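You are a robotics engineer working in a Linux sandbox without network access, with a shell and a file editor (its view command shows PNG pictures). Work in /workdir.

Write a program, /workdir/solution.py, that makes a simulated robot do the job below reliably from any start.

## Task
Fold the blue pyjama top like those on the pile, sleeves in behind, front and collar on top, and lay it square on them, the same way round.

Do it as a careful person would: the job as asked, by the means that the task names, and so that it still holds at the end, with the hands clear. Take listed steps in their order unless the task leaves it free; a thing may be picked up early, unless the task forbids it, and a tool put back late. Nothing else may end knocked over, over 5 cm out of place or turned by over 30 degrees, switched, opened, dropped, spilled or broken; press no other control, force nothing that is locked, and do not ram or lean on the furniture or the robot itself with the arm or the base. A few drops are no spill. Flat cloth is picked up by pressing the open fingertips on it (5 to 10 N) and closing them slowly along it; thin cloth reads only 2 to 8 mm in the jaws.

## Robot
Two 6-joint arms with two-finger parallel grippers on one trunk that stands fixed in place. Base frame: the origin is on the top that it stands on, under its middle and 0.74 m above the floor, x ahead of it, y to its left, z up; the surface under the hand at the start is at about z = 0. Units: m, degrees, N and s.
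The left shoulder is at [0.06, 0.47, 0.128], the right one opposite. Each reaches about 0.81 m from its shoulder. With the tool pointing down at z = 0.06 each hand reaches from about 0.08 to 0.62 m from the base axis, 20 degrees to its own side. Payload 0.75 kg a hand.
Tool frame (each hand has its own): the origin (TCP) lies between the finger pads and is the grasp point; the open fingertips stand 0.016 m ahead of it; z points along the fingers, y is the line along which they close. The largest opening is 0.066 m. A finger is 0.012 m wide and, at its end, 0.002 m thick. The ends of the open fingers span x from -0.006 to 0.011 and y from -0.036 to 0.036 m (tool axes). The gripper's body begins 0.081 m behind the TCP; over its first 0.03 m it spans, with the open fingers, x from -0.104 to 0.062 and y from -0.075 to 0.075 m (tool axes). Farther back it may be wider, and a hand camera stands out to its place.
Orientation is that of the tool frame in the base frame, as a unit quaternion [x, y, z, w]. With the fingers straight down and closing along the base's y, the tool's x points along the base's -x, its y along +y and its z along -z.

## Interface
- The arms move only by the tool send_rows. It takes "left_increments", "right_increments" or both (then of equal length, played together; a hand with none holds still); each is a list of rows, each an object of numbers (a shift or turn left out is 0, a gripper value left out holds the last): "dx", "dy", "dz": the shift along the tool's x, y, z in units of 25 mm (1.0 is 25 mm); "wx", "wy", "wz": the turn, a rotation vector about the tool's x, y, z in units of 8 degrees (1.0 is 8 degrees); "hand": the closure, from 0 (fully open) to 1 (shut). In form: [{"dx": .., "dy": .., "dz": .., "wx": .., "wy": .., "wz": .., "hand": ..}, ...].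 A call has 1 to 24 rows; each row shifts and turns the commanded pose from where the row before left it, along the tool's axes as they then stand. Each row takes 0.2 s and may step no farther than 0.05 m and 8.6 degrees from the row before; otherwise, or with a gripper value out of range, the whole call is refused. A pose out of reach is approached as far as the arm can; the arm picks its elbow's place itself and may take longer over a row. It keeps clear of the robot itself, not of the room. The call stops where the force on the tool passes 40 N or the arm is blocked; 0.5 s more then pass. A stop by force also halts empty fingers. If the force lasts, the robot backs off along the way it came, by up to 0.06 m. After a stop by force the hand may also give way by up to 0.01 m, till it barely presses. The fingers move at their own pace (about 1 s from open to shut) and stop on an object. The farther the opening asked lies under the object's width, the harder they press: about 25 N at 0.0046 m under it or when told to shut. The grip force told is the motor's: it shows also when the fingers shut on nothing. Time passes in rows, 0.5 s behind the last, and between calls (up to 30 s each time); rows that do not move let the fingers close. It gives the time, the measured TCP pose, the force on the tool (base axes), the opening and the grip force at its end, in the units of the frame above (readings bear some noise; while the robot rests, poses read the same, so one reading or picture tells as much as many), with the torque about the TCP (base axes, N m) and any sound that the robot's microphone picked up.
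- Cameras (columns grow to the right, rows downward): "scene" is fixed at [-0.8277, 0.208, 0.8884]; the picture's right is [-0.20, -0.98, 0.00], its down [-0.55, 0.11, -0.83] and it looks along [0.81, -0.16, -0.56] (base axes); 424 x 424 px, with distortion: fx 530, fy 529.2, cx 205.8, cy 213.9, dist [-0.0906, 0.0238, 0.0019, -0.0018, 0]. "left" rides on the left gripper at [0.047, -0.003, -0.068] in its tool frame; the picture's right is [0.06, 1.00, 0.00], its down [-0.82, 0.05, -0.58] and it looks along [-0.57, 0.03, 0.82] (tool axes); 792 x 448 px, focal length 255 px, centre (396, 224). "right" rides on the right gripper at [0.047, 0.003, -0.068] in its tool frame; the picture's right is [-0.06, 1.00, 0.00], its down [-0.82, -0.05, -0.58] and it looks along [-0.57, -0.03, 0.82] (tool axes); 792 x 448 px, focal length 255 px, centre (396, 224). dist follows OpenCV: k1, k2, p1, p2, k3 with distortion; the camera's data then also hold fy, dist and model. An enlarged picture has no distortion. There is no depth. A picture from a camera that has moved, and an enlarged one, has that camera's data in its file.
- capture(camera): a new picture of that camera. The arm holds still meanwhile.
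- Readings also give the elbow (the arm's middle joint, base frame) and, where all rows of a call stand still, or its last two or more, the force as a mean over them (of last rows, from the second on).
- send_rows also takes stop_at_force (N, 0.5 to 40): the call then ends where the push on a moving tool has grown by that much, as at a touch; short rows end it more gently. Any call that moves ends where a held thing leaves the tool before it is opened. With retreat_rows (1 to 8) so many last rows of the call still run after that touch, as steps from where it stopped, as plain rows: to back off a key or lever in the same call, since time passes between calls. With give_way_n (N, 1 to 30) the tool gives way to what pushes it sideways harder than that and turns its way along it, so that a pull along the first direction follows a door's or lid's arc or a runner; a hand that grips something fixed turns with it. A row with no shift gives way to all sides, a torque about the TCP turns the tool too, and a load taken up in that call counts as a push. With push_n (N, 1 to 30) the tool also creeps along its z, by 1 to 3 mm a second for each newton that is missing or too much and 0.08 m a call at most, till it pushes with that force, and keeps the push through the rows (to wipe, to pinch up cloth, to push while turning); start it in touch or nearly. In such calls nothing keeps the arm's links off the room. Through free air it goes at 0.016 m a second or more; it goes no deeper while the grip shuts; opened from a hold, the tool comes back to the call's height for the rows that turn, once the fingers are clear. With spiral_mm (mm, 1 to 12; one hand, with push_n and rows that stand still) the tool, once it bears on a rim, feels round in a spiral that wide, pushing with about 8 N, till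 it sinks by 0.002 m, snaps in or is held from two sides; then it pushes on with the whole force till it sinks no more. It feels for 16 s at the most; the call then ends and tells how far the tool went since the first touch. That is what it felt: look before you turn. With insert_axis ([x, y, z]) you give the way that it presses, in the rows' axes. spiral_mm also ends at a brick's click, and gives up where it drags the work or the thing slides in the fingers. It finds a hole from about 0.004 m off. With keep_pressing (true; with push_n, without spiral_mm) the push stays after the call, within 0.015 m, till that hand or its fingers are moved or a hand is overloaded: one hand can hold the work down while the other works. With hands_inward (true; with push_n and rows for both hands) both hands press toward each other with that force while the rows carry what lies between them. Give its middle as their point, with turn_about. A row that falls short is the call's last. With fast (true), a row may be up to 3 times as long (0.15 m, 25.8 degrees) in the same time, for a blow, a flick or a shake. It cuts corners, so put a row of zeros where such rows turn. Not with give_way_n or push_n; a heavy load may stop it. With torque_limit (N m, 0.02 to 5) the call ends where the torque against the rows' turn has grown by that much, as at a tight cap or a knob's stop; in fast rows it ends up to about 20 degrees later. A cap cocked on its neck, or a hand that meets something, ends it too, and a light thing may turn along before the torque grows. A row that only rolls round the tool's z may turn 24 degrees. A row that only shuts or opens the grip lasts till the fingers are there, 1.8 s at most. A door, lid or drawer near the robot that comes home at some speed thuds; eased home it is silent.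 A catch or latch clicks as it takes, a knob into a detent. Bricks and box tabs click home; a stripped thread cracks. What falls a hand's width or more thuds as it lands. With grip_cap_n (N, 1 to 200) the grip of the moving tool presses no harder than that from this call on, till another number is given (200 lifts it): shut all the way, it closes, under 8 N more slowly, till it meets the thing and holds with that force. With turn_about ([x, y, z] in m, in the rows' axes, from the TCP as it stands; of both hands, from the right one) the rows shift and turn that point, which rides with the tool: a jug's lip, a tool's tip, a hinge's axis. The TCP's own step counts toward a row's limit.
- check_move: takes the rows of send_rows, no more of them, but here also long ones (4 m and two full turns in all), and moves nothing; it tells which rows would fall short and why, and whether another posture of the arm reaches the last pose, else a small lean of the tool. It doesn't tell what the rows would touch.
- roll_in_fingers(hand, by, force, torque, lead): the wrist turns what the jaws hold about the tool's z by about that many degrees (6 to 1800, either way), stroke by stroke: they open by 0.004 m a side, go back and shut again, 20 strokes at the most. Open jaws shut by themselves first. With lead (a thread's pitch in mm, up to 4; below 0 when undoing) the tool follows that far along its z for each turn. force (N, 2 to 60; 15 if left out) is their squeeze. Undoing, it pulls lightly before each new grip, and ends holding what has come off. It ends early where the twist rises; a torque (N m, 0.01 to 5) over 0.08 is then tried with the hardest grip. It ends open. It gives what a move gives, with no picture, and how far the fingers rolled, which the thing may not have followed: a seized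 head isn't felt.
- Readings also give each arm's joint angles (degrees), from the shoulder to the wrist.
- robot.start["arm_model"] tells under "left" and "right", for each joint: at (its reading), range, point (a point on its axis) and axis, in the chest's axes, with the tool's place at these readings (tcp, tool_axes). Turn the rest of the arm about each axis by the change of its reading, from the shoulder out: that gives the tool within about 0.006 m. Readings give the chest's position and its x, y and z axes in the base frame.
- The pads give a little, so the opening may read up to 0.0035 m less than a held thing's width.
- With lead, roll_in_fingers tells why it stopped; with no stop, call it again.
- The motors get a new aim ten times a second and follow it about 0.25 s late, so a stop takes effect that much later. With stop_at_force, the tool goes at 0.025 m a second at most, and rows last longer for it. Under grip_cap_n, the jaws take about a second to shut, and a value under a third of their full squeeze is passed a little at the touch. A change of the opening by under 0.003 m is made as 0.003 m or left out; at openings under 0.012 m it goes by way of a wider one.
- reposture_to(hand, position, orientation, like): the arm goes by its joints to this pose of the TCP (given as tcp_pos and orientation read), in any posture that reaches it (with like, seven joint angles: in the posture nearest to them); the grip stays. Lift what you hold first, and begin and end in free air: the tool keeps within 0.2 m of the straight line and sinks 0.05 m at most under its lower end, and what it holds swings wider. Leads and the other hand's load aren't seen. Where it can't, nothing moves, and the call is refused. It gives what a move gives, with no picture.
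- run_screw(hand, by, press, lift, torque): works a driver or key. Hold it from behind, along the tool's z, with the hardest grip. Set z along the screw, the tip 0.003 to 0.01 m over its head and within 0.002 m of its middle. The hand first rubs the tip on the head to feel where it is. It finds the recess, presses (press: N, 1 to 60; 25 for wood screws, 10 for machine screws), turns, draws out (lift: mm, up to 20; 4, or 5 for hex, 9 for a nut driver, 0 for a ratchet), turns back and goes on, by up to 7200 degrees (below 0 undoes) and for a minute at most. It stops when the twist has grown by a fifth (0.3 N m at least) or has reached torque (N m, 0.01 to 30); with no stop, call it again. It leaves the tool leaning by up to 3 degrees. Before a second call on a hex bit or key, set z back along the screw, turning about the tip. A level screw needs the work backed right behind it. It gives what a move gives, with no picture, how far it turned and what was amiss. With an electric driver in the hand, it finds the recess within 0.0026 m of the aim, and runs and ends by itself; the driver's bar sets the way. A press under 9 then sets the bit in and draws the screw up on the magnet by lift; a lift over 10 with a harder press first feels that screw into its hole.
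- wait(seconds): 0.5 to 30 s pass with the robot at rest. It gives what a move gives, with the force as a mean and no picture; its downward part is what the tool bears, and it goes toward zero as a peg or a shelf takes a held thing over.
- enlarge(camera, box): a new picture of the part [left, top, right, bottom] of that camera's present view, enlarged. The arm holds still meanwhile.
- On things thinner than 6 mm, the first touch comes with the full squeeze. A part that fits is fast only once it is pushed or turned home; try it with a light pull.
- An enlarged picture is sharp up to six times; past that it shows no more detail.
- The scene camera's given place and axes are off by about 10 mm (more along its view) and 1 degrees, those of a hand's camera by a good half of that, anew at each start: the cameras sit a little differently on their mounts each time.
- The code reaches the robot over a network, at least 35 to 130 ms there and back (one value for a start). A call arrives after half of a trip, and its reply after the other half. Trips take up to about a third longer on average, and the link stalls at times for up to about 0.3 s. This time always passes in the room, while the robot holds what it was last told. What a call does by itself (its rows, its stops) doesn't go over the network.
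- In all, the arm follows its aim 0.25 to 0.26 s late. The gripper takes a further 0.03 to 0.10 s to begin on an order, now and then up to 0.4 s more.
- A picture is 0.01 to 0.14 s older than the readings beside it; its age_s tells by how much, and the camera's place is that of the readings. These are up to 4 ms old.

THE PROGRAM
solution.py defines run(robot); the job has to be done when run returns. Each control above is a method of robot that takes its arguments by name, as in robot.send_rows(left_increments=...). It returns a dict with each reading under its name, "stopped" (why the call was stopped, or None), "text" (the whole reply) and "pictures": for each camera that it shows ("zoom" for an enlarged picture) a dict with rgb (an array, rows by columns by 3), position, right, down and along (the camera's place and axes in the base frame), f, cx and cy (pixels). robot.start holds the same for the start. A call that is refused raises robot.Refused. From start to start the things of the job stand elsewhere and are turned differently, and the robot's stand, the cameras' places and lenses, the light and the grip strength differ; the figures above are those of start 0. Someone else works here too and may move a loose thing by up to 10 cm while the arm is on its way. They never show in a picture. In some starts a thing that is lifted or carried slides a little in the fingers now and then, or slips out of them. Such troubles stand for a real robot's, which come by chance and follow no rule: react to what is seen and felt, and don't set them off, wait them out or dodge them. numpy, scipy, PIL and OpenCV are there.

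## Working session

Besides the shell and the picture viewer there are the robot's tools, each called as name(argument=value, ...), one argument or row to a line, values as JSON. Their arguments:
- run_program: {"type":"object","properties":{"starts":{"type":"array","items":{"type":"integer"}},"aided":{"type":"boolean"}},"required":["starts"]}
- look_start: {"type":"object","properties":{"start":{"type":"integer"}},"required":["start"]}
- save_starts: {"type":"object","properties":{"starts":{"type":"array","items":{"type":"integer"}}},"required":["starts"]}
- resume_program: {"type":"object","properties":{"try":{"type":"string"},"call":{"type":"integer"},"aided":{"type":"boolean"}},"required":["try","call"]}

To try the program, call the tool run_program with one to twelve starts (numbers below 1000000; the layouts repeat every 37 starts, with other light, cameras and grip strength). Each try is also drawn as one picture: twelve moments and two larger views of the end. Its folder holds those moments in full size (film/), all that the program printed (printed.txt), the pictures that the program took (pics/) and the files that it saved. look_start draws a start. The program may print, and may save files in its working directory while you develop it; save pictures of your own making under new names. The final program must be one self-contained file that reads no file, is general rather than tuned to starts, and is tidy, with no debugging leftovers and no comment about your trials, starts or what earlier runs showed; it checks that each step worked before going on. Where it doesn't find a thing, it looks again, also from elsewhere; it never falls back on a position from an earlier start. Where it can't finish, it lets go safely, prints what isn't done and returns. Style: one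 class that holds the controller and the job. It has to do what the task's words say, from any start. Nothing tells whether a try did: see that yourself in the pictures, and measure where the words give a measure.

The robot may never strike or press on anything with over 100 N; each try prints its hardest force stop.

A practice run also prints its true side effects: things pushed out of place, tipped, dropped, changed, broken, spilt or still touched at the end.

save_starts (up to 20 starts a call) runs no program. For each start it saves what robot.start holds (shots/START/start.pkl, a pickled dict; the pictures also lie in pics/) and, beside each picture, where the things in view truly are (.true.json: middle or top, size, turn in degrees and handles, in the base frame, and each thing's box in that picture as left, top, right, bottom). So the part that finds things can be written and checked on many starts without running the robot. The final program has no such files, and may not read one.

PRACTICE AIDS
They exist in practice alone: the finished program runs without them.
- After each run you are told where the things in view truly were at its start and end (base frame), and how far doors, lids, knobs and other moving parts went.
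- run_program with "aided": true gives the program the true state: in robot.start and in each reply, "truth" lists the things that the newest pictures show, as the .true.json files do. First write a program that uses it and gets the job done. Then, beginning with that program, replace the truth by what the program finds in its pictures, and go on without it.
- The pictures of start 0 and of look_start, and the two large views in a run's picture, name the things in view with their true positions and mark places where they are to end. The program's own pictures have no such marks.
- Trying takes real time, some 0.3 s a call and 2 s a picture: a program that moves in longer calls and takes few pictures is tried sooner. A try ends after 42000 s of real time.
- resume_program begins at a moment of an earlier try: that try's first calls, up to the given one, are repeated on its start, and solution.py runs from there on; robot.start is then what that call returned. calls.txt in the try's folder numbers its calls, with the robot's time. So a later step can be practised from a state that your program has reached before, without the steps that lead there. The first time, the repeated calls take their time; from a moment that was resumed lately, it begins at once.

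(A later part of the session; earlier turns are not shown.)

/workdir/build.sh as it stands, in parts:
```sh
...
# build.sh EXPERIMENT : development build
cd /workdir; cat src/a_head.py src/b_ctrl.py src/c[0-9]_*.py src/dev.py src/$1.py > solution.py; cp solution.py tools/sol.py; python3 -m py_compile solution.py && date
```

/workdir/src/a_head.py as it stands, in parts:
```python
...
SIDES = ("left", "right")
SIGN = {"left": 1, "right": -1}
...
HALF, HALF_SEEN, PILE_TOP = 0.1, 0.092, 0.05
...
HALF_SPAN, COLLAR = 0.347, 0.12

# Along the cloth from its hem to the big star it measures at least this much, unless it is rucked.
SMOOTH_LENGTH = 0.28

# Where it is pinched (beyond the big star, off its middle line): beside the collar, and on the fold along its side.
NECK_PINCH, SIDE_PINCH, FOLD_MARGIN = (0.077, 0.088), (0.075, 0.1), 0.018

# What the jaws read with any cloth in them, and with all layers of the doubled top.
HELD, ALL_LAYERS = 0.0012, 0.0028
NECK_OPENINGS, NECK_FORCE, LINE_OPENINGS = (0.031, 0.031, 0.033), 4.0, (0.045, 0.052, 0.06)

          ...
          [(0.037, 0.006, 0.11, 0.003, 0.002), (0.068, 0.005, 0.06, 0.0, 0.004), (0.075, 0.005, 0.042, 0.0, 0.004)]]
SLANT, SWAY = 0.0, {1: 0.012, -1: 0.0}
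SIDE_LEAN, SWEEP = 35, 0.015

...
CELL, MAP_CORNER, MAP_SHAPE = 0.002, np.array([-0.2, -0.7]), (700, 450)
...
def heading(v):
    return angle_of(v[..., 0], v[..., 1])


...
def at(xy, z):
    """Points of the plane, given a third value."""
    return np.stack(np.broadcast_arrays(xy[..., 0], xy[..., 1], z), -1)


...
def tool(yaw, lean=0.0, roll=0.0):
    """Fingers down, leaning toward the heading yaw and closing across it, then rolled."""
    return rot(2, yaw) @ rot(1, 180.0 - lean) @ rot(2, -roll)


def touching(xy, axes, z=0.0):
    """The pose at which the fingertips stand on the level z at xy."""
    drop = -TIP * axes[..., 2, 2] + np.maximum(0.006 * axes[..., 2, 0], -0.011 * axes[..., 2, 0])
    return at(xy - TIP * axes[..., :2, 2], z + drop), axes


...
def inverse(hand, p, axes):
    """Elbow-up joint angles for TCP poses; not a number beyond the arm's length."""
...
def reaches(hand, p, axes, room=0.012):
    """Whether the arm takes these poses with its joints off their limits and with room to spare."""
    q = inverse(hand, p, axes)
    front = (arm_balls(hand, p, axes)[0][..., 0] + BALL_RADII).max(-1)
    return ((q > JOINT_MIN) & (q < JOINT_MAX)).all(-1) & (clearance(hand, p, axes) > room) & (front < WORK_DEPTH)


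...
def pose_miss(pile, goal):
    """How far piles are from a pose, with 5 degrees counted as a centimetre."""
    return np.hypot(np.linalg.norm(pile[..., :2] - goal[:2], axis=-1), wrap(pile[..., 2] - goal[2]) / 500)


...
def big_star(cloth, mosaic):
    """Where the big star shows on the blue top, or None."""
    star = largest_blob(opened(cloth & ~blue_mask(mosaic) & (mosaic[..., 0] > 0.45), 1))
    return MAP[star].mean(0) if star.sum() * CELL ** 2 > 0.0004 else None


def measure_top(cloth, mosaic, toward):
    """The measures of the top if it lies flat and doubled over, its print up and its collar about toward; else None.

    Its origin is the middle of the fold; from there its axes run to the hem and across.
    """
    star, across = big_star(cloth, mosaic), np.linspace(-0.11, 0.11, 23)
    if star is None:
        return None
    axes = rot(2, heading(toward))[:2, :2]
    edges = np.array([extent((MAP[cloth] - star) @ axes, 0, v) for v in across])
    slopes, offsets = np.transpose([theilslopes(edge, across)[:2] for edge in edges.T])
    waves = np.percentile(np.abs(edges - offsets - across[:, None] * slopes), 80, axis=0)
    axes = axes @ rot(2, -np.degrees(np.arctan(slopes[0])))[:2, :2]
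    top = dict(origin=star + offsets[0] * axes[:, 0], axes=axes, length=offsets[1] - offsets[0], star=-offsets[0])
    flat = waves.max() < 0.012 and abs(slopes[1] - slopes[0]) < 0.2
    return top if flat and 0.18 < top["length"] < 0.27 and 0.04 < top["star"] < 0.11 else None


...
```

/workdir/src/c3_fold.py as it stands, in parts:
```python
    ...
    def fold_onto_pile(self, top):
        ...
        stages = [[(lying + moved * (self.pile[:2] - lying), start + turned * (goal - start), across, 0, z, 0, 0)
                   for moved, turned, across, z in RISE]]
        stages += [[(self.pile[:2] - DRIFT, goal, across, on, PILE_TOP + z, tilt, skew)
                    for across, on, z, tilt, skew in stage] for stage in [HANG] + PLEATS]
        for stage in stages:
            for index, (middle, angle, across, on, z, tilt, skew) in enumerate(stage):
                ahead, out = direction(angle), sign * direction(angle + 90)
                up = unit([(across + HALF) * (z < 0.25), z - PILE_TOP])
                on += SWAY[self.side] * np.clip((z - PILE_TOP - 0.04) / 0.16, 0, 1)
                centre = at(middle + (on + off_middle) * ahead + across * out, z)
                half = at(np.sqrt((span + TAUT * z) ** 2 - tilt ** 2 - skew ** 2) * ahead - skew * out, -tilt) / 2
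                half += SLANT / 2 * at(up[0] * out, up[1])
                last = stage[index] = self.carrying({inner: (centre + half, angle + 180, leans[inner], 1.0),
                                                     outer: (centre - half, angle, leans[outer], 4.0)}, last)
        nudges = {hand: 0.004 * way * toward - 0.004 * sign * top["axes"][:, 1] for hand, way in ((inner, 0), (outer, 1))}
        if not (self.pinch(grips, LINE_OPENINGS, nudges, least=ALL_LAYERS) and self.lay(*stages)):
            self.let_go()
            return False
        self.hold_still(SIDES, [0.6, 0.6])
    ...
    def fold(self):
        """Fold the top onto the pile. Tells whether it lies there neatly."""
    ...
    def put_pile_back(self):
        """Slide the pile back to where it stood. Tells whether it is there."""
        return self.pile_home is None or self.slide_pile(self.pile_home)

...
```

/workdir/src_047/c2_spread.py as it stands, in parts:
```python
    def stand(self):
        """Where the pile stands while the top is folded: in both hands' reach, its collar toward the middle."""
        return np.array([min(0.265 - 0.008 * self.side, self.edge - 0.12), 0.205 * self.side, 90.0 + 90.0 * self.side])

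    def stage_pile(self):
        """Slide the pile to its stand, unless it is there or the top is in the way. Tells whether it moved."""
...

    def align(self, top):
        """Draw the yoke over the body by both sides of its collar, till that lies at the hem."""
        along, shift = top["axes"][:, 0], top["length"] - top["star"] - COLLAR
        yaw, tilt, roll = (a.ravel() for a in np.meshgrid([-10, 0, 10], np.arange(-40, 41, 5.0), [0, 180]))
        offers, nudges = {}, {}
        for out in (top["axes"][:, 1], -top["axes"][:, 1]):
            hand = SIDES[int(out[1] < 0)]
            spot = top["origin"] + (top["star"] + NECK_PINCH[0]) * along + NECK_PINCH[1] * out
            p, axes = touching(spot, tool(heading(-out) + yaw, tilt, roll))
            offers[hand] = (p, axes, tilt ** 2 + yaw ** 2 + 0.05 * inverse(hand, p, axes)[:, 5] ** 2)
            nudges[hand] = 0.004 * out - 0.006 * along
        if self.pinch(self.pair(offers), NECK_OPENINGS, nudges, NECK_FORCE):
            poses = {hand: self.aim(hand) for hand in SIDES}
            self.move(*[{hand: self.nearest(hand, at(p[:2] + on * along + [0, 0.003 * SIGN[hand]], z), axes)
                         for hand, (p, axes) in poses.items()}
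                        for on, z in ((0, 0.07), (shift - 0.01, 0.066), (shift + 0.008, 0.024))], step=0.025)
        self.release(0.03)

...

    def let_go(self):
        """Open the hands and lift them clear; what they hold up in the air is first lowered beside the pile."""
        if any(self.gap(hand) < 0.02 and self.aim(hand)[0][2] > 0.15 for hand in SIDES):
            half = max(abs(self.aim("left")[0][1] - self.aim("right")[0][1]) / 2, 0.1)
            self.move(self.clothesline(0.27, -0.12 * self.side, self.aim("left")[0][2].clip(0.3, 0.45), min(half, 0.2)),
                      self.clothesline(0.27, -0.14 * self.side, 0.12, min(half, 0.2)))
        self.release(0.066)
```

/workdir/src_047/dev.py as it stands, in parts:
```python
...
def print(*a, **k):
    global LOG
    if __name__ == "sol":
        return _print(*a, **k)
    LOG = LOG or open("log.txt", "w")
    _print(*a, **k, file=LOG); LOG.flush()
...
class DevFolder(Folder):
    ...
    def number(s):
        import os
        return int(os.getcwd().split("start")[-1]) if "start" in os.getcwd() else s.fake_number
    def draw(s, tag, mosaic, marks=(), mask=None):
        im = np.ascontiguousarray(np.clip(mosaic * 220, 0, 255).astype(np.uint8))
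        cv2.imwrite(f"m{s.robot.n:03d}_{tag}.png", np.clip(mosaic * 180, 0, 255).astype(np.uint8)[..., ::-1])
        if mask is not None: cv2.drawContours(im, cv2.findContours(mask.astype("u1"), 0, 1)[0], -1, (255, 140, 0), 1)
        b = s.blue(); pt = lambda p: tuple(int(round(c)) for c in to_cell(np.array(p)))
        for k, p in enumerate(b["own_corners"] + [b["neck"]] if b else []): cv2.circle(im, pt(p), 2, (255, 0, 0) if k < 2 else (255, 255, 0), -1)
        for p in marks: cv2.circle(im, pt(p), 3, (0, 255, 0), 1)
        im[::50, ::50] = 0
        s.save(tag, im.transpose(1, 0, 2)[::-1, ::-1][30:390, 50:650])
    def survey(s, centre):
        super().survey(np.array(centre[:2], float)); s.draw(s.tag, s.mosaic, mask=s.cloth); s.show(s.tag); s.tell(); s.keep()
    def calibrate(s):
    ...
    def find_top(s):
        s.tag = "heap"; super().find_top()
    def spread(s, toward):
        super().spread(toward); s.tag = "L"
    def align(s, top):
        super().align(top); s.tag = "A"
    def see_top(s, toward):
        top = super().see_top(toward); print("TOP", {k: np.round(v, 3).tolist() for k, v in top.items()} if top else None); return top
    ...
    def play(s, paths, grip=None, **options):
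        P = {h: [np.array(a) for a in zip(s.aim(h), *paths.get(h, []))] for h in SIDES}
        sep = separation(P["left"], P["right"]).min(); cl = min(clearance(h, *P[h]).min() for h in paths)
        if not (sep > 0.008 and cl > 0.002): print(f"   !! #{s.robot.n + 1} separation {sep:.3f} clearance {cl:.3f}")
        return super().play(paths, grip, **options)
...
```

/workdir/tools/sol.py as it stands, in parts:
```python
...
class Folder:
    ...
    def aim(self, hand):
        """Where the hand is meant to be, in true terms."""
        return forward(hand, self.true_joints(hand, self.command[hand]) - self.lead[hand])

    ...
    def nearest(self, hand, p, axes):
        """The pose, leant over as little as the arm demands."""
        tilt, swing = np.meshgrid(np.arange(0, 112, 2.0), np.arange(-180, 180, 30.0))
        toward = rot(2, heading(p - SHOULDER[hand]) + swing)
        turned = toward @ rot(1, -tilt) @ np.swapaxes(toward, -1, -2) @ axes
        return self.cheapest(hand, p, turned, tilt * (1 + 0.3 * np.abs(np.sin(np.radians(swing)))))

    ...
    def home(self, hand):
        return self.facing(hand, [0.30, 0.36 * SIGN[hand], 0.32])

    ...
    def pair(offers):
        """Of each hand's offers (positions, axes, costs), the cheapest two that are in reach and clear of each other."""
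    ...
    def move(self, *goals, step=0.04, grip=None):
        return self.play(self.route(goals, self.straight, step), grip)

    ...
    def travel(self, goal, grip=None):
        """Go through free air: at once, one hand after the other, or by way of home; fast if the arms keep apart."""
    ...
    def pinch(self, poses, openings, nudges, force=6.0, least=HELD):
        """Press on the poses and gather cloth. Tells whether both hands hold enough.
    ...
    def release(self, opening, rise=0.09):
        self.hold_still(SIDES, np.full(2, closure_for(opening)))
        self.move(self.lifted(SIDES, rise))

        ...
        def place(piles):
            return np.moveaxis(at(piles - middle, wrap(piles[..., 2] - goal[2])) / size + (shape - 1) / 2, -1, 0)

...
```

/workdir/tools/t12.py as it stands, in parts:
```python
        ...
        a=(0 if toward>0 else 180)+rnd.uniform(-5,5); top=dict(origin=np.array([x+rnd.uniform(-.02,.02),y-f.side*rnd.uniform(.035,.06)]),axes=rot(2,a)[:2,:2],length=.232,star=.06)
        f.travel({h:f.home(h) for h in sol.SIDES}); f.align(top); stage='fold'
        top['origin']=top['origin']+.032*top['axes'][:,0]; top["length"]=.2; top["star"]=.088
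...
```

View /workdir/v/a.png

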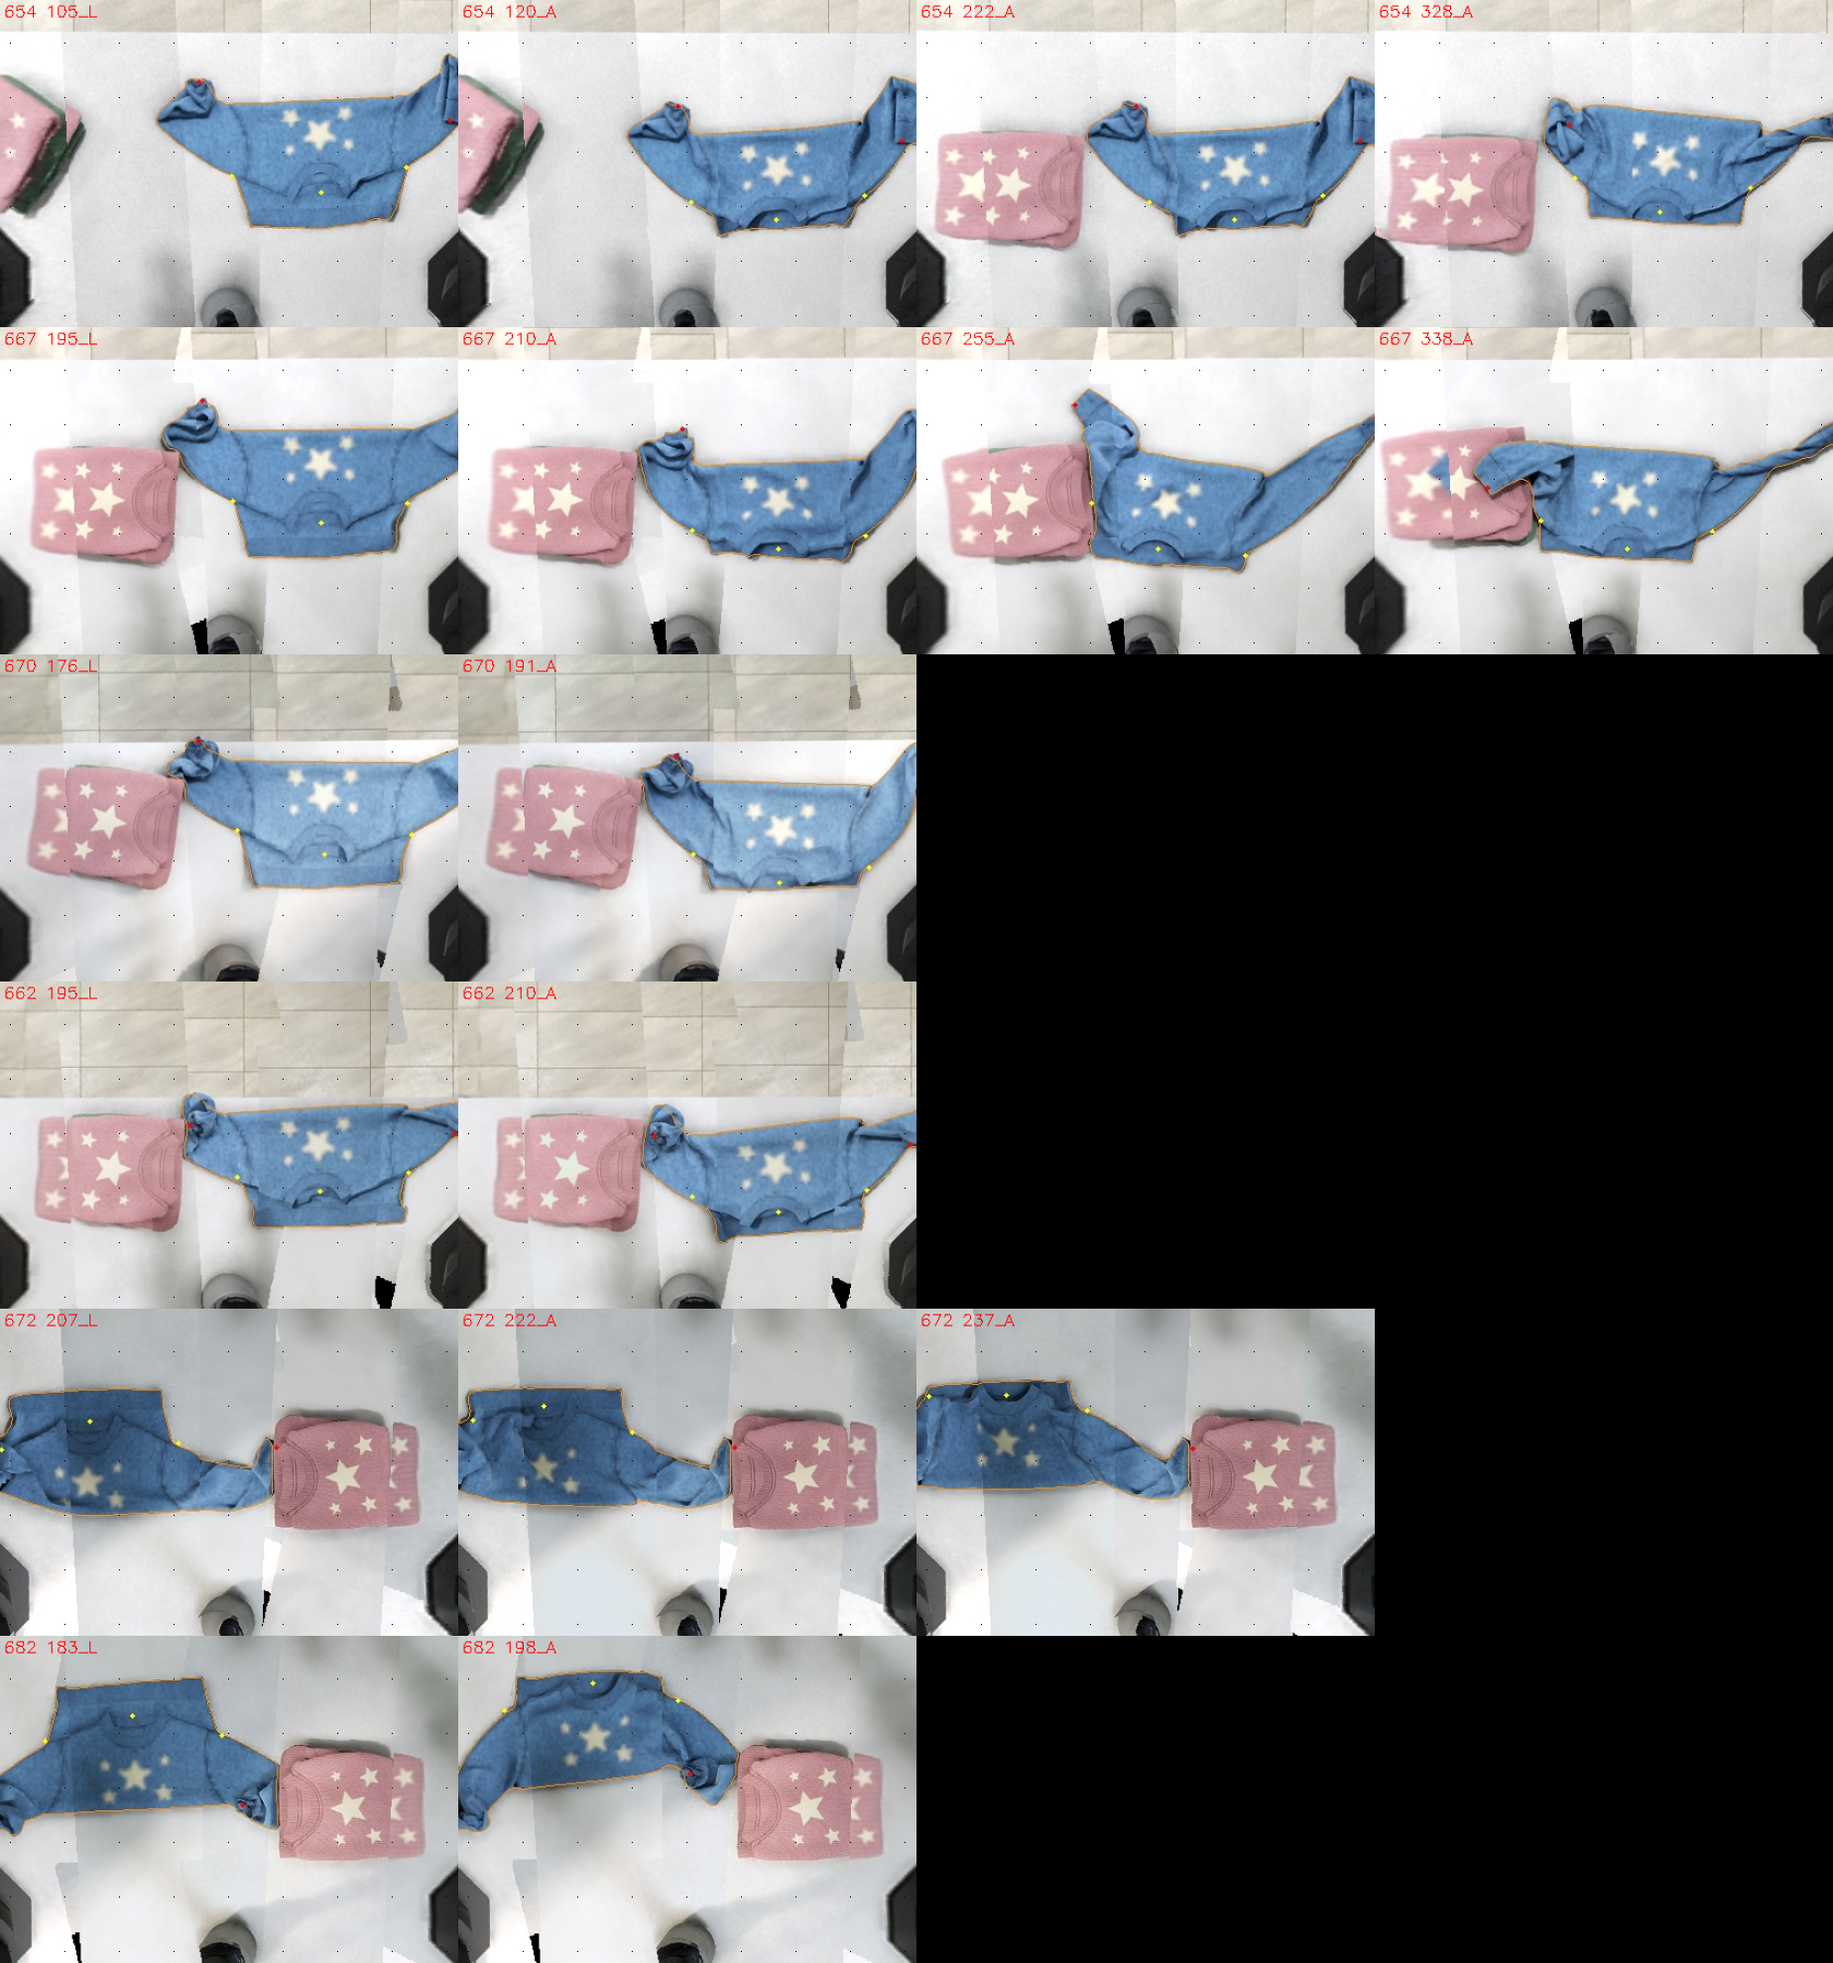

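```bash
cd /workdir; python3 - <<'E'
a=open('src/a_head.py').read()
a=a.replace('''SLANT, SWAY = 0.0, {1: 0.012, -1: 0.0}
''','''SWAY = {1: 0.012, -1: 0.0}
''')
a=a.replace('''# Along the cloth from its hem to the big star it measures at least this much, unless it is rucked.
SMOOTH_LENGTH = 0.28
''','''# Along the cloth it measures this much from its hem to the big star; a ruck takes up more than the play.
HEM_TO_STAR, PLAY = 0.296, 0.014
''')
a=a.replace('''NECK_PINCH, SIDE_PINCH, FOLD_MARGIN = (0.077, 0.088), (0.075, 0.1), 0.018
''','''NECK_PINCH, SIDE_PINCH, FOLD_MARGIN = (0.077, 0.088), (0.075, 0.1), 0.018

# Where its hem is pinched: inside the edge, and off the middle line.
HEM_PINCH = (0.009, 0.122)
''')
a=a.replace('0.18 < top["length"] < 0.27','0.15 < top["length"] < 0.27')
open('src/a_head.py','w').write(a)
c=open('src_047/c3_fold.py').read()
c=c.replace('''                centre = at(middle + (on + off_middle) * ahead + across * out, z)
''','''                on += SWAY[self.side] * np.clip((z - PILE_TOP - 0.04) / 0.16, 0, 1)
                centre = at(middle + (on + off_middle) * ahead + across * out, z)
''')
open('src/c3_fold.py','w').write(c)
c=open('src/c2_spread.py').read()
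old=c[c.index("    def align(self, top):"):c.index("    def let_go(self):")]
new='''    def draw(self, top, place, way):
        """Pinch the top lightly at a place and at its mirror image, and lead it along a way (toward the hem, height)."""
        along = top["axes"][:, 0]
        yaw, tilt, roll = (a.ravel() for a in np.meshgrid([-10, 0, 10], np.arange(-40, 46, 5.0), [0, 180]))
        offers, nudges = {}, {}
        for out in (top["axes"][:, 1], -top["axes"][:, 1]):
            hand = SIDES[int(out[1] < 0)]
            p, axes = touching(top["origin"] + place[0] * along + place[1] * out, tool(heading(-out) + yaw, tilt, roll))
            cost = tilt ** 2 + yaw ** 2 + 0.05 * inverse(hand, p, axes)[:, 5] ** 2
            offers[hand] = (p, axes, cost + 1e4 * ~reaches(hand, p + at(way[-1][0] * along, 0.0), axes))
            nudges[hand] = 0.004 * out - 0.006 * along
        if self.pinch(self.pair(offers), NECK_OPENINGS, nudges, NECK_FORCE):
            poses = {hand: self.aim(hand) for hand in SIDES}
            self.move(*[{hand: self.nearest(hand, at(p[:2] + on * along + [0, 0.003 * SIGN[hand]], z), axes)
                         for hand, (p, axes) in poses.items()} for on, z in way], step=0.025)
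        self.release(0.03)

    def even_up(self, toward):
        """Pull rucks out by the hem, and draw the yoke over the body till the collar lies at the hem.

        Gives the top's measures as last seen.
        """
        top, pulls = self.see_top(toward), 0
        for _ in range(7):
            if not top:
                break
            ruck, shift = HEM_TO_STAR - top["length"] - top["star"], top["length"] - top["star"] - COLLAR
            if ruck > PLAY + 0.003 * pulls and pulls < 3:
                pulls += 1
                self.draw(top, (top["length"] - HEM_PINCH[0], HEM_PINCH[1]), [(0.008, 0.032), (min(ruck, 0.05) + 0.015, 0.026)])
            elif shift > 0.018:
                self.draw(top, (top["star"] + NECK_PINCH[0], NECK_PINCH[1]),
                          [(0, 0.07), (shift - 0.01, 0.066), (shift + 0.008, 0.024)])
            else:
                break
            top = self.see_top(toward)
        return top

    def lay_out(self):
        """Spread the top and even it up, starting over if need be. Gives its measures."""
        toward = -self.side
        for _ in range(7):
            self.find_top()
            self.spread(toward)
            top = self.even_up(toward)
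            if self.stage_pile():
                top = self.even_up(toward)
            smooth = top and top["length"] + top["star"] > HEM_TO_STAR - 2 * PLAY
            if smooth and abs(top["length"] - top["star"] - COLLAR) < 0.03 and pose_miss(self.pile, self.stand()) < 0.045:
                return top
            if big_star(self.cloth, self.mosaic) is None and self.cloth.sum() * CELL ** 2 > 0.07:
                toward = -toward
        raise RuntimeError("the blue top does not come to lie flat")

'''
c=c.replace(old,new)
open('src/c2_spread.py','w').write(c)
d=open('src/dev.py').read()
d=d.replace("    def draw(s, tag, mosaic","    def sketch(s, tag, mosaic").replace("s.draw(s.tag","s.sketch(s.tag")
d=d.replace('''    def align(s, top):
        super().align(top); s.tag = "A"
''','''    def draw(s, top, place, way):
        hem = place[1] > 0.11; print("HEM" if hem else "NECK", np.array(way).ravel()); keep = NECK_OPENINGS
        if not hem and globals().pop("FORCE_RUCK", 0): globals()["NECK_OPENINGS"] = (0.043,) * 3
        super().draw(top, place, way); s.tag = "H" if hem else "A"; globals()["NECK_OPENINGS"] = keep
''')
open('src/dev.py','w').write(d)
t=open('tools/t12.py').read()
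t=t.replace("f.align(top); stage='fold'","f.draw(top,(top['star']+.077,.088),[(0,.07),(.05,.066),(.068,.024)]); stage='hem'; f.travel({h:f.home(h) for h in sol.SIDES}); f.draw(top,(.232,.122),[(.008,.032),(.06,.026)]); stage='fold'")
open('tools/t12.py','w').write(t)
E
cat > src/e26.py <<'E'
PLAN = {703 + l: dict(FORCE_RUCK=r) for l, r in ((2, 1), (1, 0), (4, 1), (9, 0), (5, 0), (33, 1), (15, 0), (10, 1), (18, 0), (3, 1), (6, 0), (16, 0))}
def experiment(f):
    V = PLAN.get(f.number(), {}); globals().update(V); print(V); f.tag = "heap"
    try:
        print("NEAT", f.fold())
    except GiveUp:
        print(traceback.format_exc()); f.let_go()
    print("BACK", f.put_pile_back()); f.finish(False)
E
./build.sh e26; (timeout 500 python3 tools/t12.py 2 1 4 9 5 33 15 > /tmp/a.txt 2>&1 &  timeout 500 python3 tools/t12.py 10 18 3 6 16 22 0 > /tmp/b.txt 2>&1; wait); cut -c1-300 /tmp/a.txt /tmp/b.txt
```

```text
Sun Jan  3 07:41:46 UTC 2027
2 1 ok [  0.257   0.223 172.883] t 225 cpu 4 [] []
1 1 ok [  0.27    0.201 180.992] t 225 cpu 4 [] []
4 1 ok [  0.25    0.217 176.064] t 224 cpu 3 [] []
9 1 ok [  0.245   0.195 185.007] t 226 cpu 4 [] []
5 1 ok [  0.268   0.214 180.825] t 225 cpu 4 [] []
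33 1 ok [  0.243   0.19  182.47 ] t 226 cpu 4 [] []
15 1 ok [  0.239   0.206 179.187] t 222 cpu 4 [] []
10 -1 hemRuntimeError('the right hand cannot reach [0.54 0.05 0.03]') [ 0.273 -0.187 -7.117] t 58 cpu 1 [] []
18 -1 hemRuntimeError('the hands cannot reach there together') [ 0.286 -0.209  0.992] t 51 cpu 0 [] []
3 -1 ok [ 0.266 -0.193 -3.936] t 224 cpu 4 [] []
6 -1 ok [ 0.261 -0.215  5.007] t 222 cpu 4 [] []
16 -1 ok [ 0.291 -0.196  0.825] t 221 cpu 3 [] []
22 1 ok [  0.258   0.19  182.47 ] t 227 cpu 4 [] []
0 -1 hemRuntimeError('the left hand cannot reach [0.56 0.26 0.03]') [ 0.255 -0.204 -0.813] t 59 cpu 1 [] []
```

```bash
cd /workdir; python3 - <<'E'
c=open('src/c2_spread.py').read()
c=c.replace('''    def draw(self, top, place, way):
        """Pinch the top lightly at a place and at its mirror image, and lead it along a way (toward the hem, height)."""
        along = top["axes"][:, 0]
        yaw, tilt, roll = (a.ravel() for a in np.meshgrid([-10, 0, 10], np.arange(-40, 46, 5.0), [0, 180]))
''','''    def draw(self, top, place, yaws, way):
        """Pinch the top lightly at a place and at its mirror image, and lead it along a way (toward the hem, height).

        The jaws close at one of the given angles to the top's middle line.
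        """
        along = top["axes"][:, 0]
        yaw, tilt, roll = (a.ravel() for a in np.meshgrid(yaws, np.arange(-50, 51, 5.0), [0, 180]))
''')
c=c.replace('''cost = tilt ** 2 + yaw ** 2 + 0.05''','''cost = tilt ** 2 + (yaw - np.mean(yaws)) ** 2 + 0.05''')
c=c.replace('''                self.draw(top, (top["length"] - HEM_PINCH[0], HEM_PINCH[1]), [(0.008, 0.032), (min(ruck, 0.05) + 0.015, 0.026)])
''','''                self.draw(top, (top["length"] - HEM_PINCH[0], HEM_PINCH[1]), np.arange(50, 131, 10),
                          [(0.008, 0.032), (min(ruck + 0.015, room), 0.026)])
''')
c=c.replace('''            if ruck > PLAY + 0.003 * pulls and pulls < 3:
''','''            hem = top["origin"][0] + toward * top["length"]
            room = min(self.edge - 0.015 - hem if toward > 0 else hem - 0.09, 0.065)
            if ruck > PLAY + 0.003 * pulls and pulls < 3 and room > 0.015:
''')
c=c.replace('''NECK_PINCH[1]),
                          [(0, 0.07)''','''NECK_PINCH[1]), [-10, 0, 10],
                          [(0, 0.07)''')
open('src/c2_spread.py','w').write(c)
a=open('src/a_head.py').read()
a=a.replace("HEM_PINCH = (0.009, 0.122)","HEM_PINCH = (0.013, 0.118)")
open('src/a_head.py','w').write(a)
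d=open('src/dev.py').read()
d=d.replace("def draw(s, top, place, way)","def draw(s, top, place, yaws, way)").replace("super().draw(top, place, way)","super().draw(top, place, yaws, way)")
open('src/dev.py','w').write(d)
t=open('tools/t12.py').read()
t=t.replace(".088),[(0,.07)",".088),[-10,0,10],[(0,.07)").replace("f.draw(top,(.232,.122),[(.008,.032),(.06,.026)])","hem=top['origin'][0]+toward*.24; f.draw(top,(.227,.118),np.arange(50,131,10),[(.008,.032),(min(.065,.545-hem if toward>0 else hem-.09),.026)])")
open('tools/t12.py','w').write(t)
E
./build.sh e26; (timeout 500 python3 tools/t12.py 2 1 4 9 5 33 15 22 > /tmp/a.txt 2>&1 &  timeout 500 python3 tools/t12.py 10 18 3 6 16  0 12 19 23 24 34 35 > /tmp/b.txt 2>&1; wait); cut -c1-300 /tmp/a.txt /tmp/b.txt
```

```text
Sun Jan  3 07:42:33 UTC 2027
2 1 ok [  0.257   0.223 172.883] t 221 cpu 4 [] []
1 1 ok [  0.27    0.201 180.992] t 223 cpu 3 [] []
4 1 ok [  0.25    0.217 176.064] t 221 cpu 4 [] []
9 1 ok [  0.245   0.195 185.007] t 223 cpu 3 [] []
5 1 ok [  0.268   0.214 180.825] t 221 cpu 3 [] []
33 1 ok [  0.243   0.19  182.47 ] t 223 cpu 3 [] []
15 1 ok [  0.239   0.206 179.187] t 220 cpu 4 [] []
22 1 ok [  0.261   0.195 186.798] t 224 cpu 4 [] []
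10 -1 ok [ 0.273 -0.187 -7.117] t 219 cpu 4 [] []
18 -1 ok [ 0.286 -0.209  0.992] t 221 cpu 3 [] []
3 -1 ok [ 0.266 -0.193 -3.936] t 221 cpu 4 [] []
6 -1 ok [ 0.261 -0.215  5.007] t 222 cpu 3 [] []
16 -1 ok [ 0.291 -0.196  0.825] t 221 cpu 3 [] []
0 -1 ok [ 0.274 -0.22   2.47 ] t 218 cpu 3 [] []
12 -1 ok [ 0.255 -0.204 -0.813] t 222 cpu 3 [] []
19 -1 ok [ 0.277 -0.215  6.798] t 222 cpu 4 [] []
23 -1 ok [ 0.259 -0.192  3.666] t 219 cpu 4 [] []
24 -1 ok [ 0.261 -0.222  7.105] t 218 cpu 4 [] []
34 -1 ok [ 0.264 -0.225  2.914] t 218 cpu 4 [] []
35 -1 ok [ 0.262 -0.199  6.101] t 219 cpu 4 [] []
```

run_program(
  starts=[705,704,707,712,708,736,718,713,721,706,709,719],
  aided=true,
)

```text
start 705: the program ran to its end; ended at 435 s after 349 calls; force stops 0; side effects: pyjama is still touched; picture: runs/051_start705/film.png
truly, at the start (base frame, m): blue pyjama top middle [0.185, -0.13, 0.028], its own corners (two of the hem, then the upper outer ends) [[0.204, -0.223, 0.004], [0.101, -0.04, 0.002], [0.187, -0.112, 0.001], [0.205, -0.117, 0.001]], the middle of its top edge [0.109, -0.13, 0.002], 15% lying open; folded pink pyjama top middle [0.228, 0.276, 0.039], turned 74.0 degrees; folded green pyjama top middle [0.215, 0.268, 0.013], turned 71.0 degrees
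truly, at the end (base frame, m): blue pyjama top middle [0.165, -0.227, 0.015], its own corners (two of the hem, then the upper outer ends) [[0.32, -0.313, 0.019], [0.136, 0.097, 0.006], [0.075, -0.128, 0.004], [0.151, -0.399, 0.001]], the middle of its top edge [0.078, -0.254, 0.002], 31% lying open; folded pink pyjama top middle [0.224, 0.275, 0.039], turned 79.0 degrees; folded green pyjama top middle [0.22, 0.268, 0.013], turned 79.0 degrees
truly, parts that move: dial turns from 0 (shut) to 355 (open) degrees: 0 at the start, 0 to 0 on the way, 0 at the end

start 704: the program ran to its end; ended at 357 s after 287 calls; force stops 0; side effects: none; picture: runs/051_start704/film.png
truly, at the start (base frame, m): blue pyjama top middle [0.333, -0.177, 0.028], its own corners (two of the hem, then the upper outer ends) [[0.315, -0.271, 0.004], [0.288, -0.063, 0.002], [0.341, -0.161, 0.001], [0.356, -0.173, 0.001]], the middle of its top edge [0.262, -0.15, 0.002], 16% lying open; folded pink pyjama top middle [0.292, 0.268, 0.039], turned 69.0 degrees; folded green pyjama top middle [0.278, 0.261, 0.013], turned 66.0 degrees
truly, at the end (base frame, m): blue pyjama top middle [0.315, 0.27, 0.067], its own corners (two of the hem, then the upper outer ends) [[0.314, 0.193, 0.055], [0.364, 0.328, 0.053], [0.268, 0.351, 0.053], [0.207, 0.24, 0.053]], the middle of its top edge [0.216, 0.318, 0.058], 23% lying open; folded pink pyjama top middle [0.297, 0.281, 0.039], turned 70.0 degrees; folded green pyjama top middle [0.29, 0.279, 0.013], turned 68.0 degrees
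truly, parts that move: dial turns from 0 (shut) to 355 (open) degrees: 0 at the start, 0 to 0 on the way, 0 at the end

start 707: the program ran to its end; ended at 489 s after 388 calls; force stops 0; side effects: none; picture: runs/051_start707/film.png
truly, at the start (base frame, m): blue pyjama top middle [0.194, -0.155, 0.028], its own corners (two of the hem, then the upper outer ends) [[0.165, -0.246, 0.004], [0.163, -0.036, 0.002], [0.203, -0.14, 0.001], [0.217, -0.154, 0.001]], the middle of its top edge [0.127, -0.119, 0.002], 15% lying open; folded pink pyjama top middle [0.132, 0.214, 0.039], turned 82.0 degrees; folded green pyjama top middle [0.122, 0.203, 0.013], turned 79.0 degrees
truly, at the end (base frame, m): blue pyjama top middle [0.098, 0.205, 0.054], its own corners (two of the hem, then the upper outer ends) [[0.004, 0.176, 0.011], [0.173, 0.307, 0.004], [0.046, 0.264, 0.062], [-0.01, 0.134, 0.002]], the middle of its top edge [0.011, 0.232, 0.034], 27% lying open
truly, parts that move: dial turns from 0 (shut) to 355 (open) degrees: 0 at the start, 0 to 0 on the way, 0 at the end

start 712: the program ran to its end; ended at 363 s after 305 calls; force stops 0; side effects: none; picture: runs/051_start712/film.png
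truly, at the start (base frame, m): blue pyjama top middle [0.273, -0.069, 0.028], its own corners (two of the hem, then the upper outer ends) [[0.263, -0.164, 0.004], [0.219, 0.041, 0.002], [0.279, -0.053, 0.001], [0.296, -0.063, 0.001]], the middle of its top edge [0.2, -0.048, 0.002], 16% lying open; folded pink pyjama top middle [0.197, 0.237, 0.039], turned 111.0 degrees; folded green pyjama top middle [0.208, 0.218, 0.013], turned 108.0 degrees
truly, at the end (base frame, m): blue pyjama top middle [0.216, 0.249, 0.066], its own corners (two of the hem, then the upper outer ends) [[0.243, 0.199, 0.055], [0.259, 0.265, 0.053], [0.137, 0.291, 0.053], [0.141, 0.17, 0.053]], the middle of its top edge [0.105, 0.225, 0.059], 23% lying open; folded pink pyjama top middle [0.198, 0.251, 0.039], turned 108.0 degrees
truly, parts that move: dial turns from 0 (shut) to 355 (open) degrees: 0 at the start, 0 to 0 on the way, 0 at the end

start 708: the program ran to its end; ended at 354 s after 286 calls; force stops 0; side effects: none; picture: runs/051_start708/film.png
truly, at the start (base frame, m): blue pyjama top middle [0.138, -0.219, 0.028], its own corners (two of the hem, then the upper outer ends) [[0.1, -0.307, 0.004], [0.118, -0.098, 0.002], [0.149, -0.205, 0.001], [0.161, -0.22, 0.001]], the middle of its top edge [0.075, -0.177, 0.002], 16% lying open; folded pink pyjama top middle [0.195, 0.204, 0.039], turned 72.0 degrees
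truly, at the end (base frame, m): blue pyjama top middle [0.203, 0.193, 0.065], its own corners (two of the hem, then the upper outer ends) [[0.179, 0.15, 0.057], [0.278, 0.226, 0.058], [0.147, 0.26, 0.053], [0.094, 0.146, 0.053]], the middle of its top edge [0.094, 0.225, 0.059], 24% lying open
truly, parts that move: dial turns from 0 (shut) to 355 (open) degrees: 0 at the start, 0 to 0 on the way, 0 at the end
solution.py:1537: RuntimeWarning: invalid value encountered in arcsin
  z = rot(2, -holds[h][1]) @ r[h][1][:, 2]; return f"lean {np.degrees(np.arcsin(z[0])):3.0f}/{holds[h][2]:3.0f} cant {angle_of(-z[2], z[1]):3.0f}"

start 736: the program ran to its end; ended at 709 s after 545 calls; force stops 0; side effects: none; picture: runs/051_start736/film.png
truly, at the start (base frame, m): blue pyjama top middle [0.142, -0.128, 0.028], its own corners (two of the hem, then the upper outer ends) [[0.104, -0.216, 0.004], [0.122, -0.007, 0.002], [0.152, -0.114, 0.001], [0.165, -0.129, 0.001]], the middle of its top edge [0.079, -0.086, 0.002], 15% lying open; folded pink pyjama top middle [0.064, 0.244, 0.039], turned 92.0 degrees
truly, at the end (base frame, m): blue pyjama top middle [0.222, -0.144, 0.009], its own corners (two of the hem, then the upper outer ends) [[0.314, -0.446, 0.023], [0.316, 0.102, 0.008], [0.14, 0.032, 0.025], [0.158, -0.289, 0.013]], the middle of its top edge [0.098, -0.126, 0.007], 43% lying open

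start 718: the program ran to its end; ended at 323 s after 279 calls; force stops 0; side effects: none; picture: runs/051_start718/film.png
truly, at the start (base frame, m): blue pyjama top middle [0.309, -0.074, 0.028], its own corners (two of the hem, then the upper outer ends) [[0.263, -0.158, 0.004], [0.3, 0.049, 0.002], [0.321, -0.061, 0.001], [0.332, -0.077, 0.001]], the middle of its top edge [0.25, -0.026, 0.002], 15% lying open; folded pink pyjama top middle [0.324, 0.323, 0.039], turned 122.0 degrees; folded green pyjama top middle [0.33, 0.303, 0.013], turned 119.0 degrees
truly, at the end (base frame, m): blue pyjama top middle [0.332, 0.336, 0.064], its own corners (two of the hem, then the upper outer ends) [[0.35, 0.29, 0.056], [0.343, 0.415, 0.053], [0.237, 0.342, 0.053], [0.31, 0.222, 0.053]], the middle of its top edge [0.239, 0.267, 0.059], 25% lying open; folded pink pyjama top middle [0.312, 0.321, 0.039], turned 130.0 degrees; folded green pyjama top middle [0.317, 0.307, 0.013], turned 127.0 degrees
truly, parts that move: dial turns from 0 (shut) to 355 (open) degrees: 0 at the start, 0 to 0 on the way, 0 at the end

start 713: the program ran to its end; ended at 395 s after 327 calls; force stops 0; side effects: none; picture: runs/051_start713/film.png
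truly, at the start (base frame, m): blue pyjama top middle [0.174, 0.05, 0.028], its own corners (two of the hem, then the upper outer ends) [[0.204, 0.141, 0.004], [0.205, -0.069, 0.002], [0.165, 0.035, 0.001], [0.151, 0.049, 0.001]], the middle of its top edge [0.241, 0.014, 0.002], 16% lying open; dial middle [0.548, -0.64, 0.048], turned to 0.0 degrees (shut 0.0, open 355.0); kitchen timer middle [0.548, -0.64, 0.017], turned -105.0 degrees; folded pink pyjama top middle [0.206, -0.266, 0.039], turned -61.0 degrees; folded green pyjama top middle [0.199, -0.246, 0.013], turned -64.0 degrees
truly, at the end (base frame, m): blue pyjama top middle [0.2, -0.279, 0.066], its own corners (two of the hem, then the upper outer ends) [[0.185, -0.225, 0.057], [0.177, -0.325, 0.053], [0.292, -0.289, 0.067], [0.251, -0.191, 0.053]], the middle of its top edge [0.296, -0.217, 0.053], 22% lying open; dial middle [0.548, -0.64, 0.048], turned to 0.0 degrees (shut 0.0, open 355.0); kitchen timer middle [0.548, -0.64, 0.017], turned -105.0 degrees; folded pink pyjama top middle [0.214, -0.278, 0.039], turned -56.0 degrees; folded green pyjama top middle [0.207, -0.261, 0.013], turned -60.0 degrees
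truly, parts that move: dial turns from 0 (shut) to 355 (open) degrees: 0 at the start, 0 to 0 on the way, 0 at the end

start 721: the program ran to its end; ended at 379 s after 289 calls; force stops 0; side effects: none; picture: runs/051_start721/film.png
truly, at the start (base frame, m): blue pyjama top middle [0.151, 0.181, 0.028], its own corners (two of the hem, then the upper outer ends) [[0.16, 0.276, 0.004], [0.206, 0.072, 0.002], [0.145, 0.165, 0.001], [0.128, 0.175, 0.001]], the middle of its top edge [0.224, 0.16, 0.002], 15% lying open; dial middle [0.548, -0.54, 0.048], turned to 0.0 degrees (shut 0.0, open 355.0); kitchen timer middle [0.548, -0.54, 0.017], turned -105.0 degrees; folded pink pyjama top middle [0.138, -0.242, 0.039], turned -75.0 degrees; folded green pyjama top middle [0.129, -0.223, 0.013], turned -78.0 degrees
truly, at the end (base frame, m): blue pyjama top middle [0.128, -0.229, 0.065], its own corners (two of the hem, then the upper outer ends) [[0.088, -0.225, 0.056], [0.095, -0.274, 0.064], [0.214, -0.257, 0.058], [0.206, -0.132, 0.053]], the middle of its top edge [0.244, -0.207, 0.052], 23% lying open; dial middle [0.548, -0.54, 0.048], turned to 0.0 degrees (shut 0.0, open 355.0); kitchen timer middle [0.548, -0.54, 0.017], turned -105.0 degrees
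truly, parts that move: dial turns from 0 (shut) to 355 (open) degrees: 0 at the start, 0 to 0 on the way, 0 at the end

start 706: the program ran to its end; ended at 661 s after 486 calls; force stops 3, the hardest at 60 N; side effects: none; picture: runs/051_start706/film.png
truly, at the start (base frame, m): blue pyjama top middle [0.177, 0.206, 0.028], its own corners (two of the hem, then the upper outer ends) [[0.148, 0.297, 0.004], [0.272, 0.127, 0.002], [0.178, 0.188, 0.001], [0.159, 0.191, 0.001]], the middle of its top edge [0.253, 0.215, 0.002], 15% lying open; dial middle [0.548, -0.54, 0.048], turned to 0.0 degrees (shut 0.0, open 355.0); kitchen timer middle [0.548, -0.54, 0.017], turned -105.0 degrees; folded pink pyjama top middle [0.23, -0.298, 0.039], turned -103.0 degrees; folded green pyjama top middle [0.242, -0.288, 0.013], turned -105.0 degrees
truly, at the end (base frame, m): blue pyjama top middle [0.31, 0.089, 0.011], its own corners (two of the hem, then the upper outer ends) [[0.289, 0.459, 0.019], [0.333, -0.142, 0.006], [0.312, -0.079, 0.018], [0.358, 0.203, 0.013]], the middle of its top edge [0.376, 0.031, 0.006], 54% lying open; dial middle [0.548, -0.54, 0.048], turned to 0.0 degrees (shut 0.0, open 355.0); kitchen timer middle [0.548, -0.54, 0.017], turned -105.0 degrees; folded pink pyjama top middle [0.228, -0.274, 0.039], turned -98.0 degrees; folded green pyjama top middle [0.232, -0.266, 0.013], turned -106.0 degrees
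truly, parts that move: dial turns from 0 (shut) to 355 (open) degrees: 0 at the start, 0 to 0 on the way, 0 at the end

start 709: the program ran to its end; ended at 483 s after 378 calls; force stops 0; side effects: none; picture: runs/051_start709/film.png
truly, at the start (base frame, m): blue pyjama top middle [0.189, 0.23, 0.028], its own corners (two of the hem, then the upper outer ends) [[0.187, 0.326, 0.004], [0.256, 0.128, 0.002], [0.185, 0.214, 0.001], [0.167, 0.222, 0.001]], the middle of its top edge [0.264, 0.218, 0.002], 15% lying open; dial middle [0.548, -0.54, 0.048], turned to 0.0 degrees (shut 0.0, open 355.0); kitchen timer middle [0.548, -0.54, 0.017], turned -105.0 degrees; folded pink pyjama top middle [0.235, -0.254, 0.039], turned -58.0 degrees; folded green pyjama top middle [0.23, -0.235, 0.013], turned -61.0 degrees
truly, at the end (base frame, m): blue pyjama top middle [0.256, 0.108, 0.029], its own corners (two of the hem, then the upper outer ends) [[0.309, 0.027, 0.004], [0.292, 0.019, 0.005], [0.308, 0.155, 0.036], [0.24, 0.166, 0.026]], the middle of its top edge [0.238, 0.226, 0.031], 15% lying open; dial middle [0.548, -0.54, 0.048], turned to 0.0 degrees (shut 0.0, open 355.0); kitchen timer middle [0.548, -0.54, 0.017], turned -105.0 degrees; folded pink pyjama top middle [0.246, -0.276, 0.039], turned -47.0 degrees; folded green pyjama top middle [0.249, -0.265, 0.013], turned -49.0 degrees
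truly, parts that move: dial turns from 0 (shut) to 355 (open) degrees: 0 at the start, 0 to 0 on the way, 0 at the end

start 719: the program ran to its end; ended at 381 s after 302 calls; force stops 0; side effects: none; picture: runs/051_start719/film.png
truly, at the start (base frame, m): blue pyjama top middle [0.157, 0.157, 0.028], its own corners (two of the hem, then the upper outer ends) [[0.205, 0.239, 0.004], [0.162, 0.034, 0.002], [0.145, 0.144, 0.001], [0.134, 0.16, 0.001]], the middle of its top edge [0.215, 0.107, 0.002], 16% lying open; dial middle [0.548, -0.54, 0.048], turned to 0.0 degrees (shut 0.0, open 355.0); kitchen timer middle [0.548, -0.54, 0.017], turned -105.0 degrees; folded pink pyjama top middle [0.234, -0.289, 0.039], turned -92.0 degrees; folded green pyjama top middle [0.24, -0.276, 0.013], turned -95.0 degrees
truly, at the end (base frame, m): blue pyjama top middle [0.22, -0.289, 0.067], its own corners (two of the hem, then the upper outer ends) [[0.249, -0.239, 0.055], [0.155, -0.305, 0.053], [0.283, -0.358, 0.057], [0.298, -0.245, 0.053]], the middle of its top edge [0.323, -0.294, 0.056], 21% lying open; dial middle [0.548, -0.54, 0.048], turned to 0.0 degrees (shut 0.0, open 355.0); kitchen timer middle [0.548, -0.54, 0.017], turned -105.0 degrees; folded pink pyjama top middle [0.229, -0.294, 0.039], turned -95.0 degrees; folded green pyjama top middle [0.231, -0.286, 0.013], turned -95.0 degrees
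truly, parts that move: dial turns from 0 (shut) to 355 (open) degrees: 0 at the start, 0 to 0 on the way, 0 at the end
```

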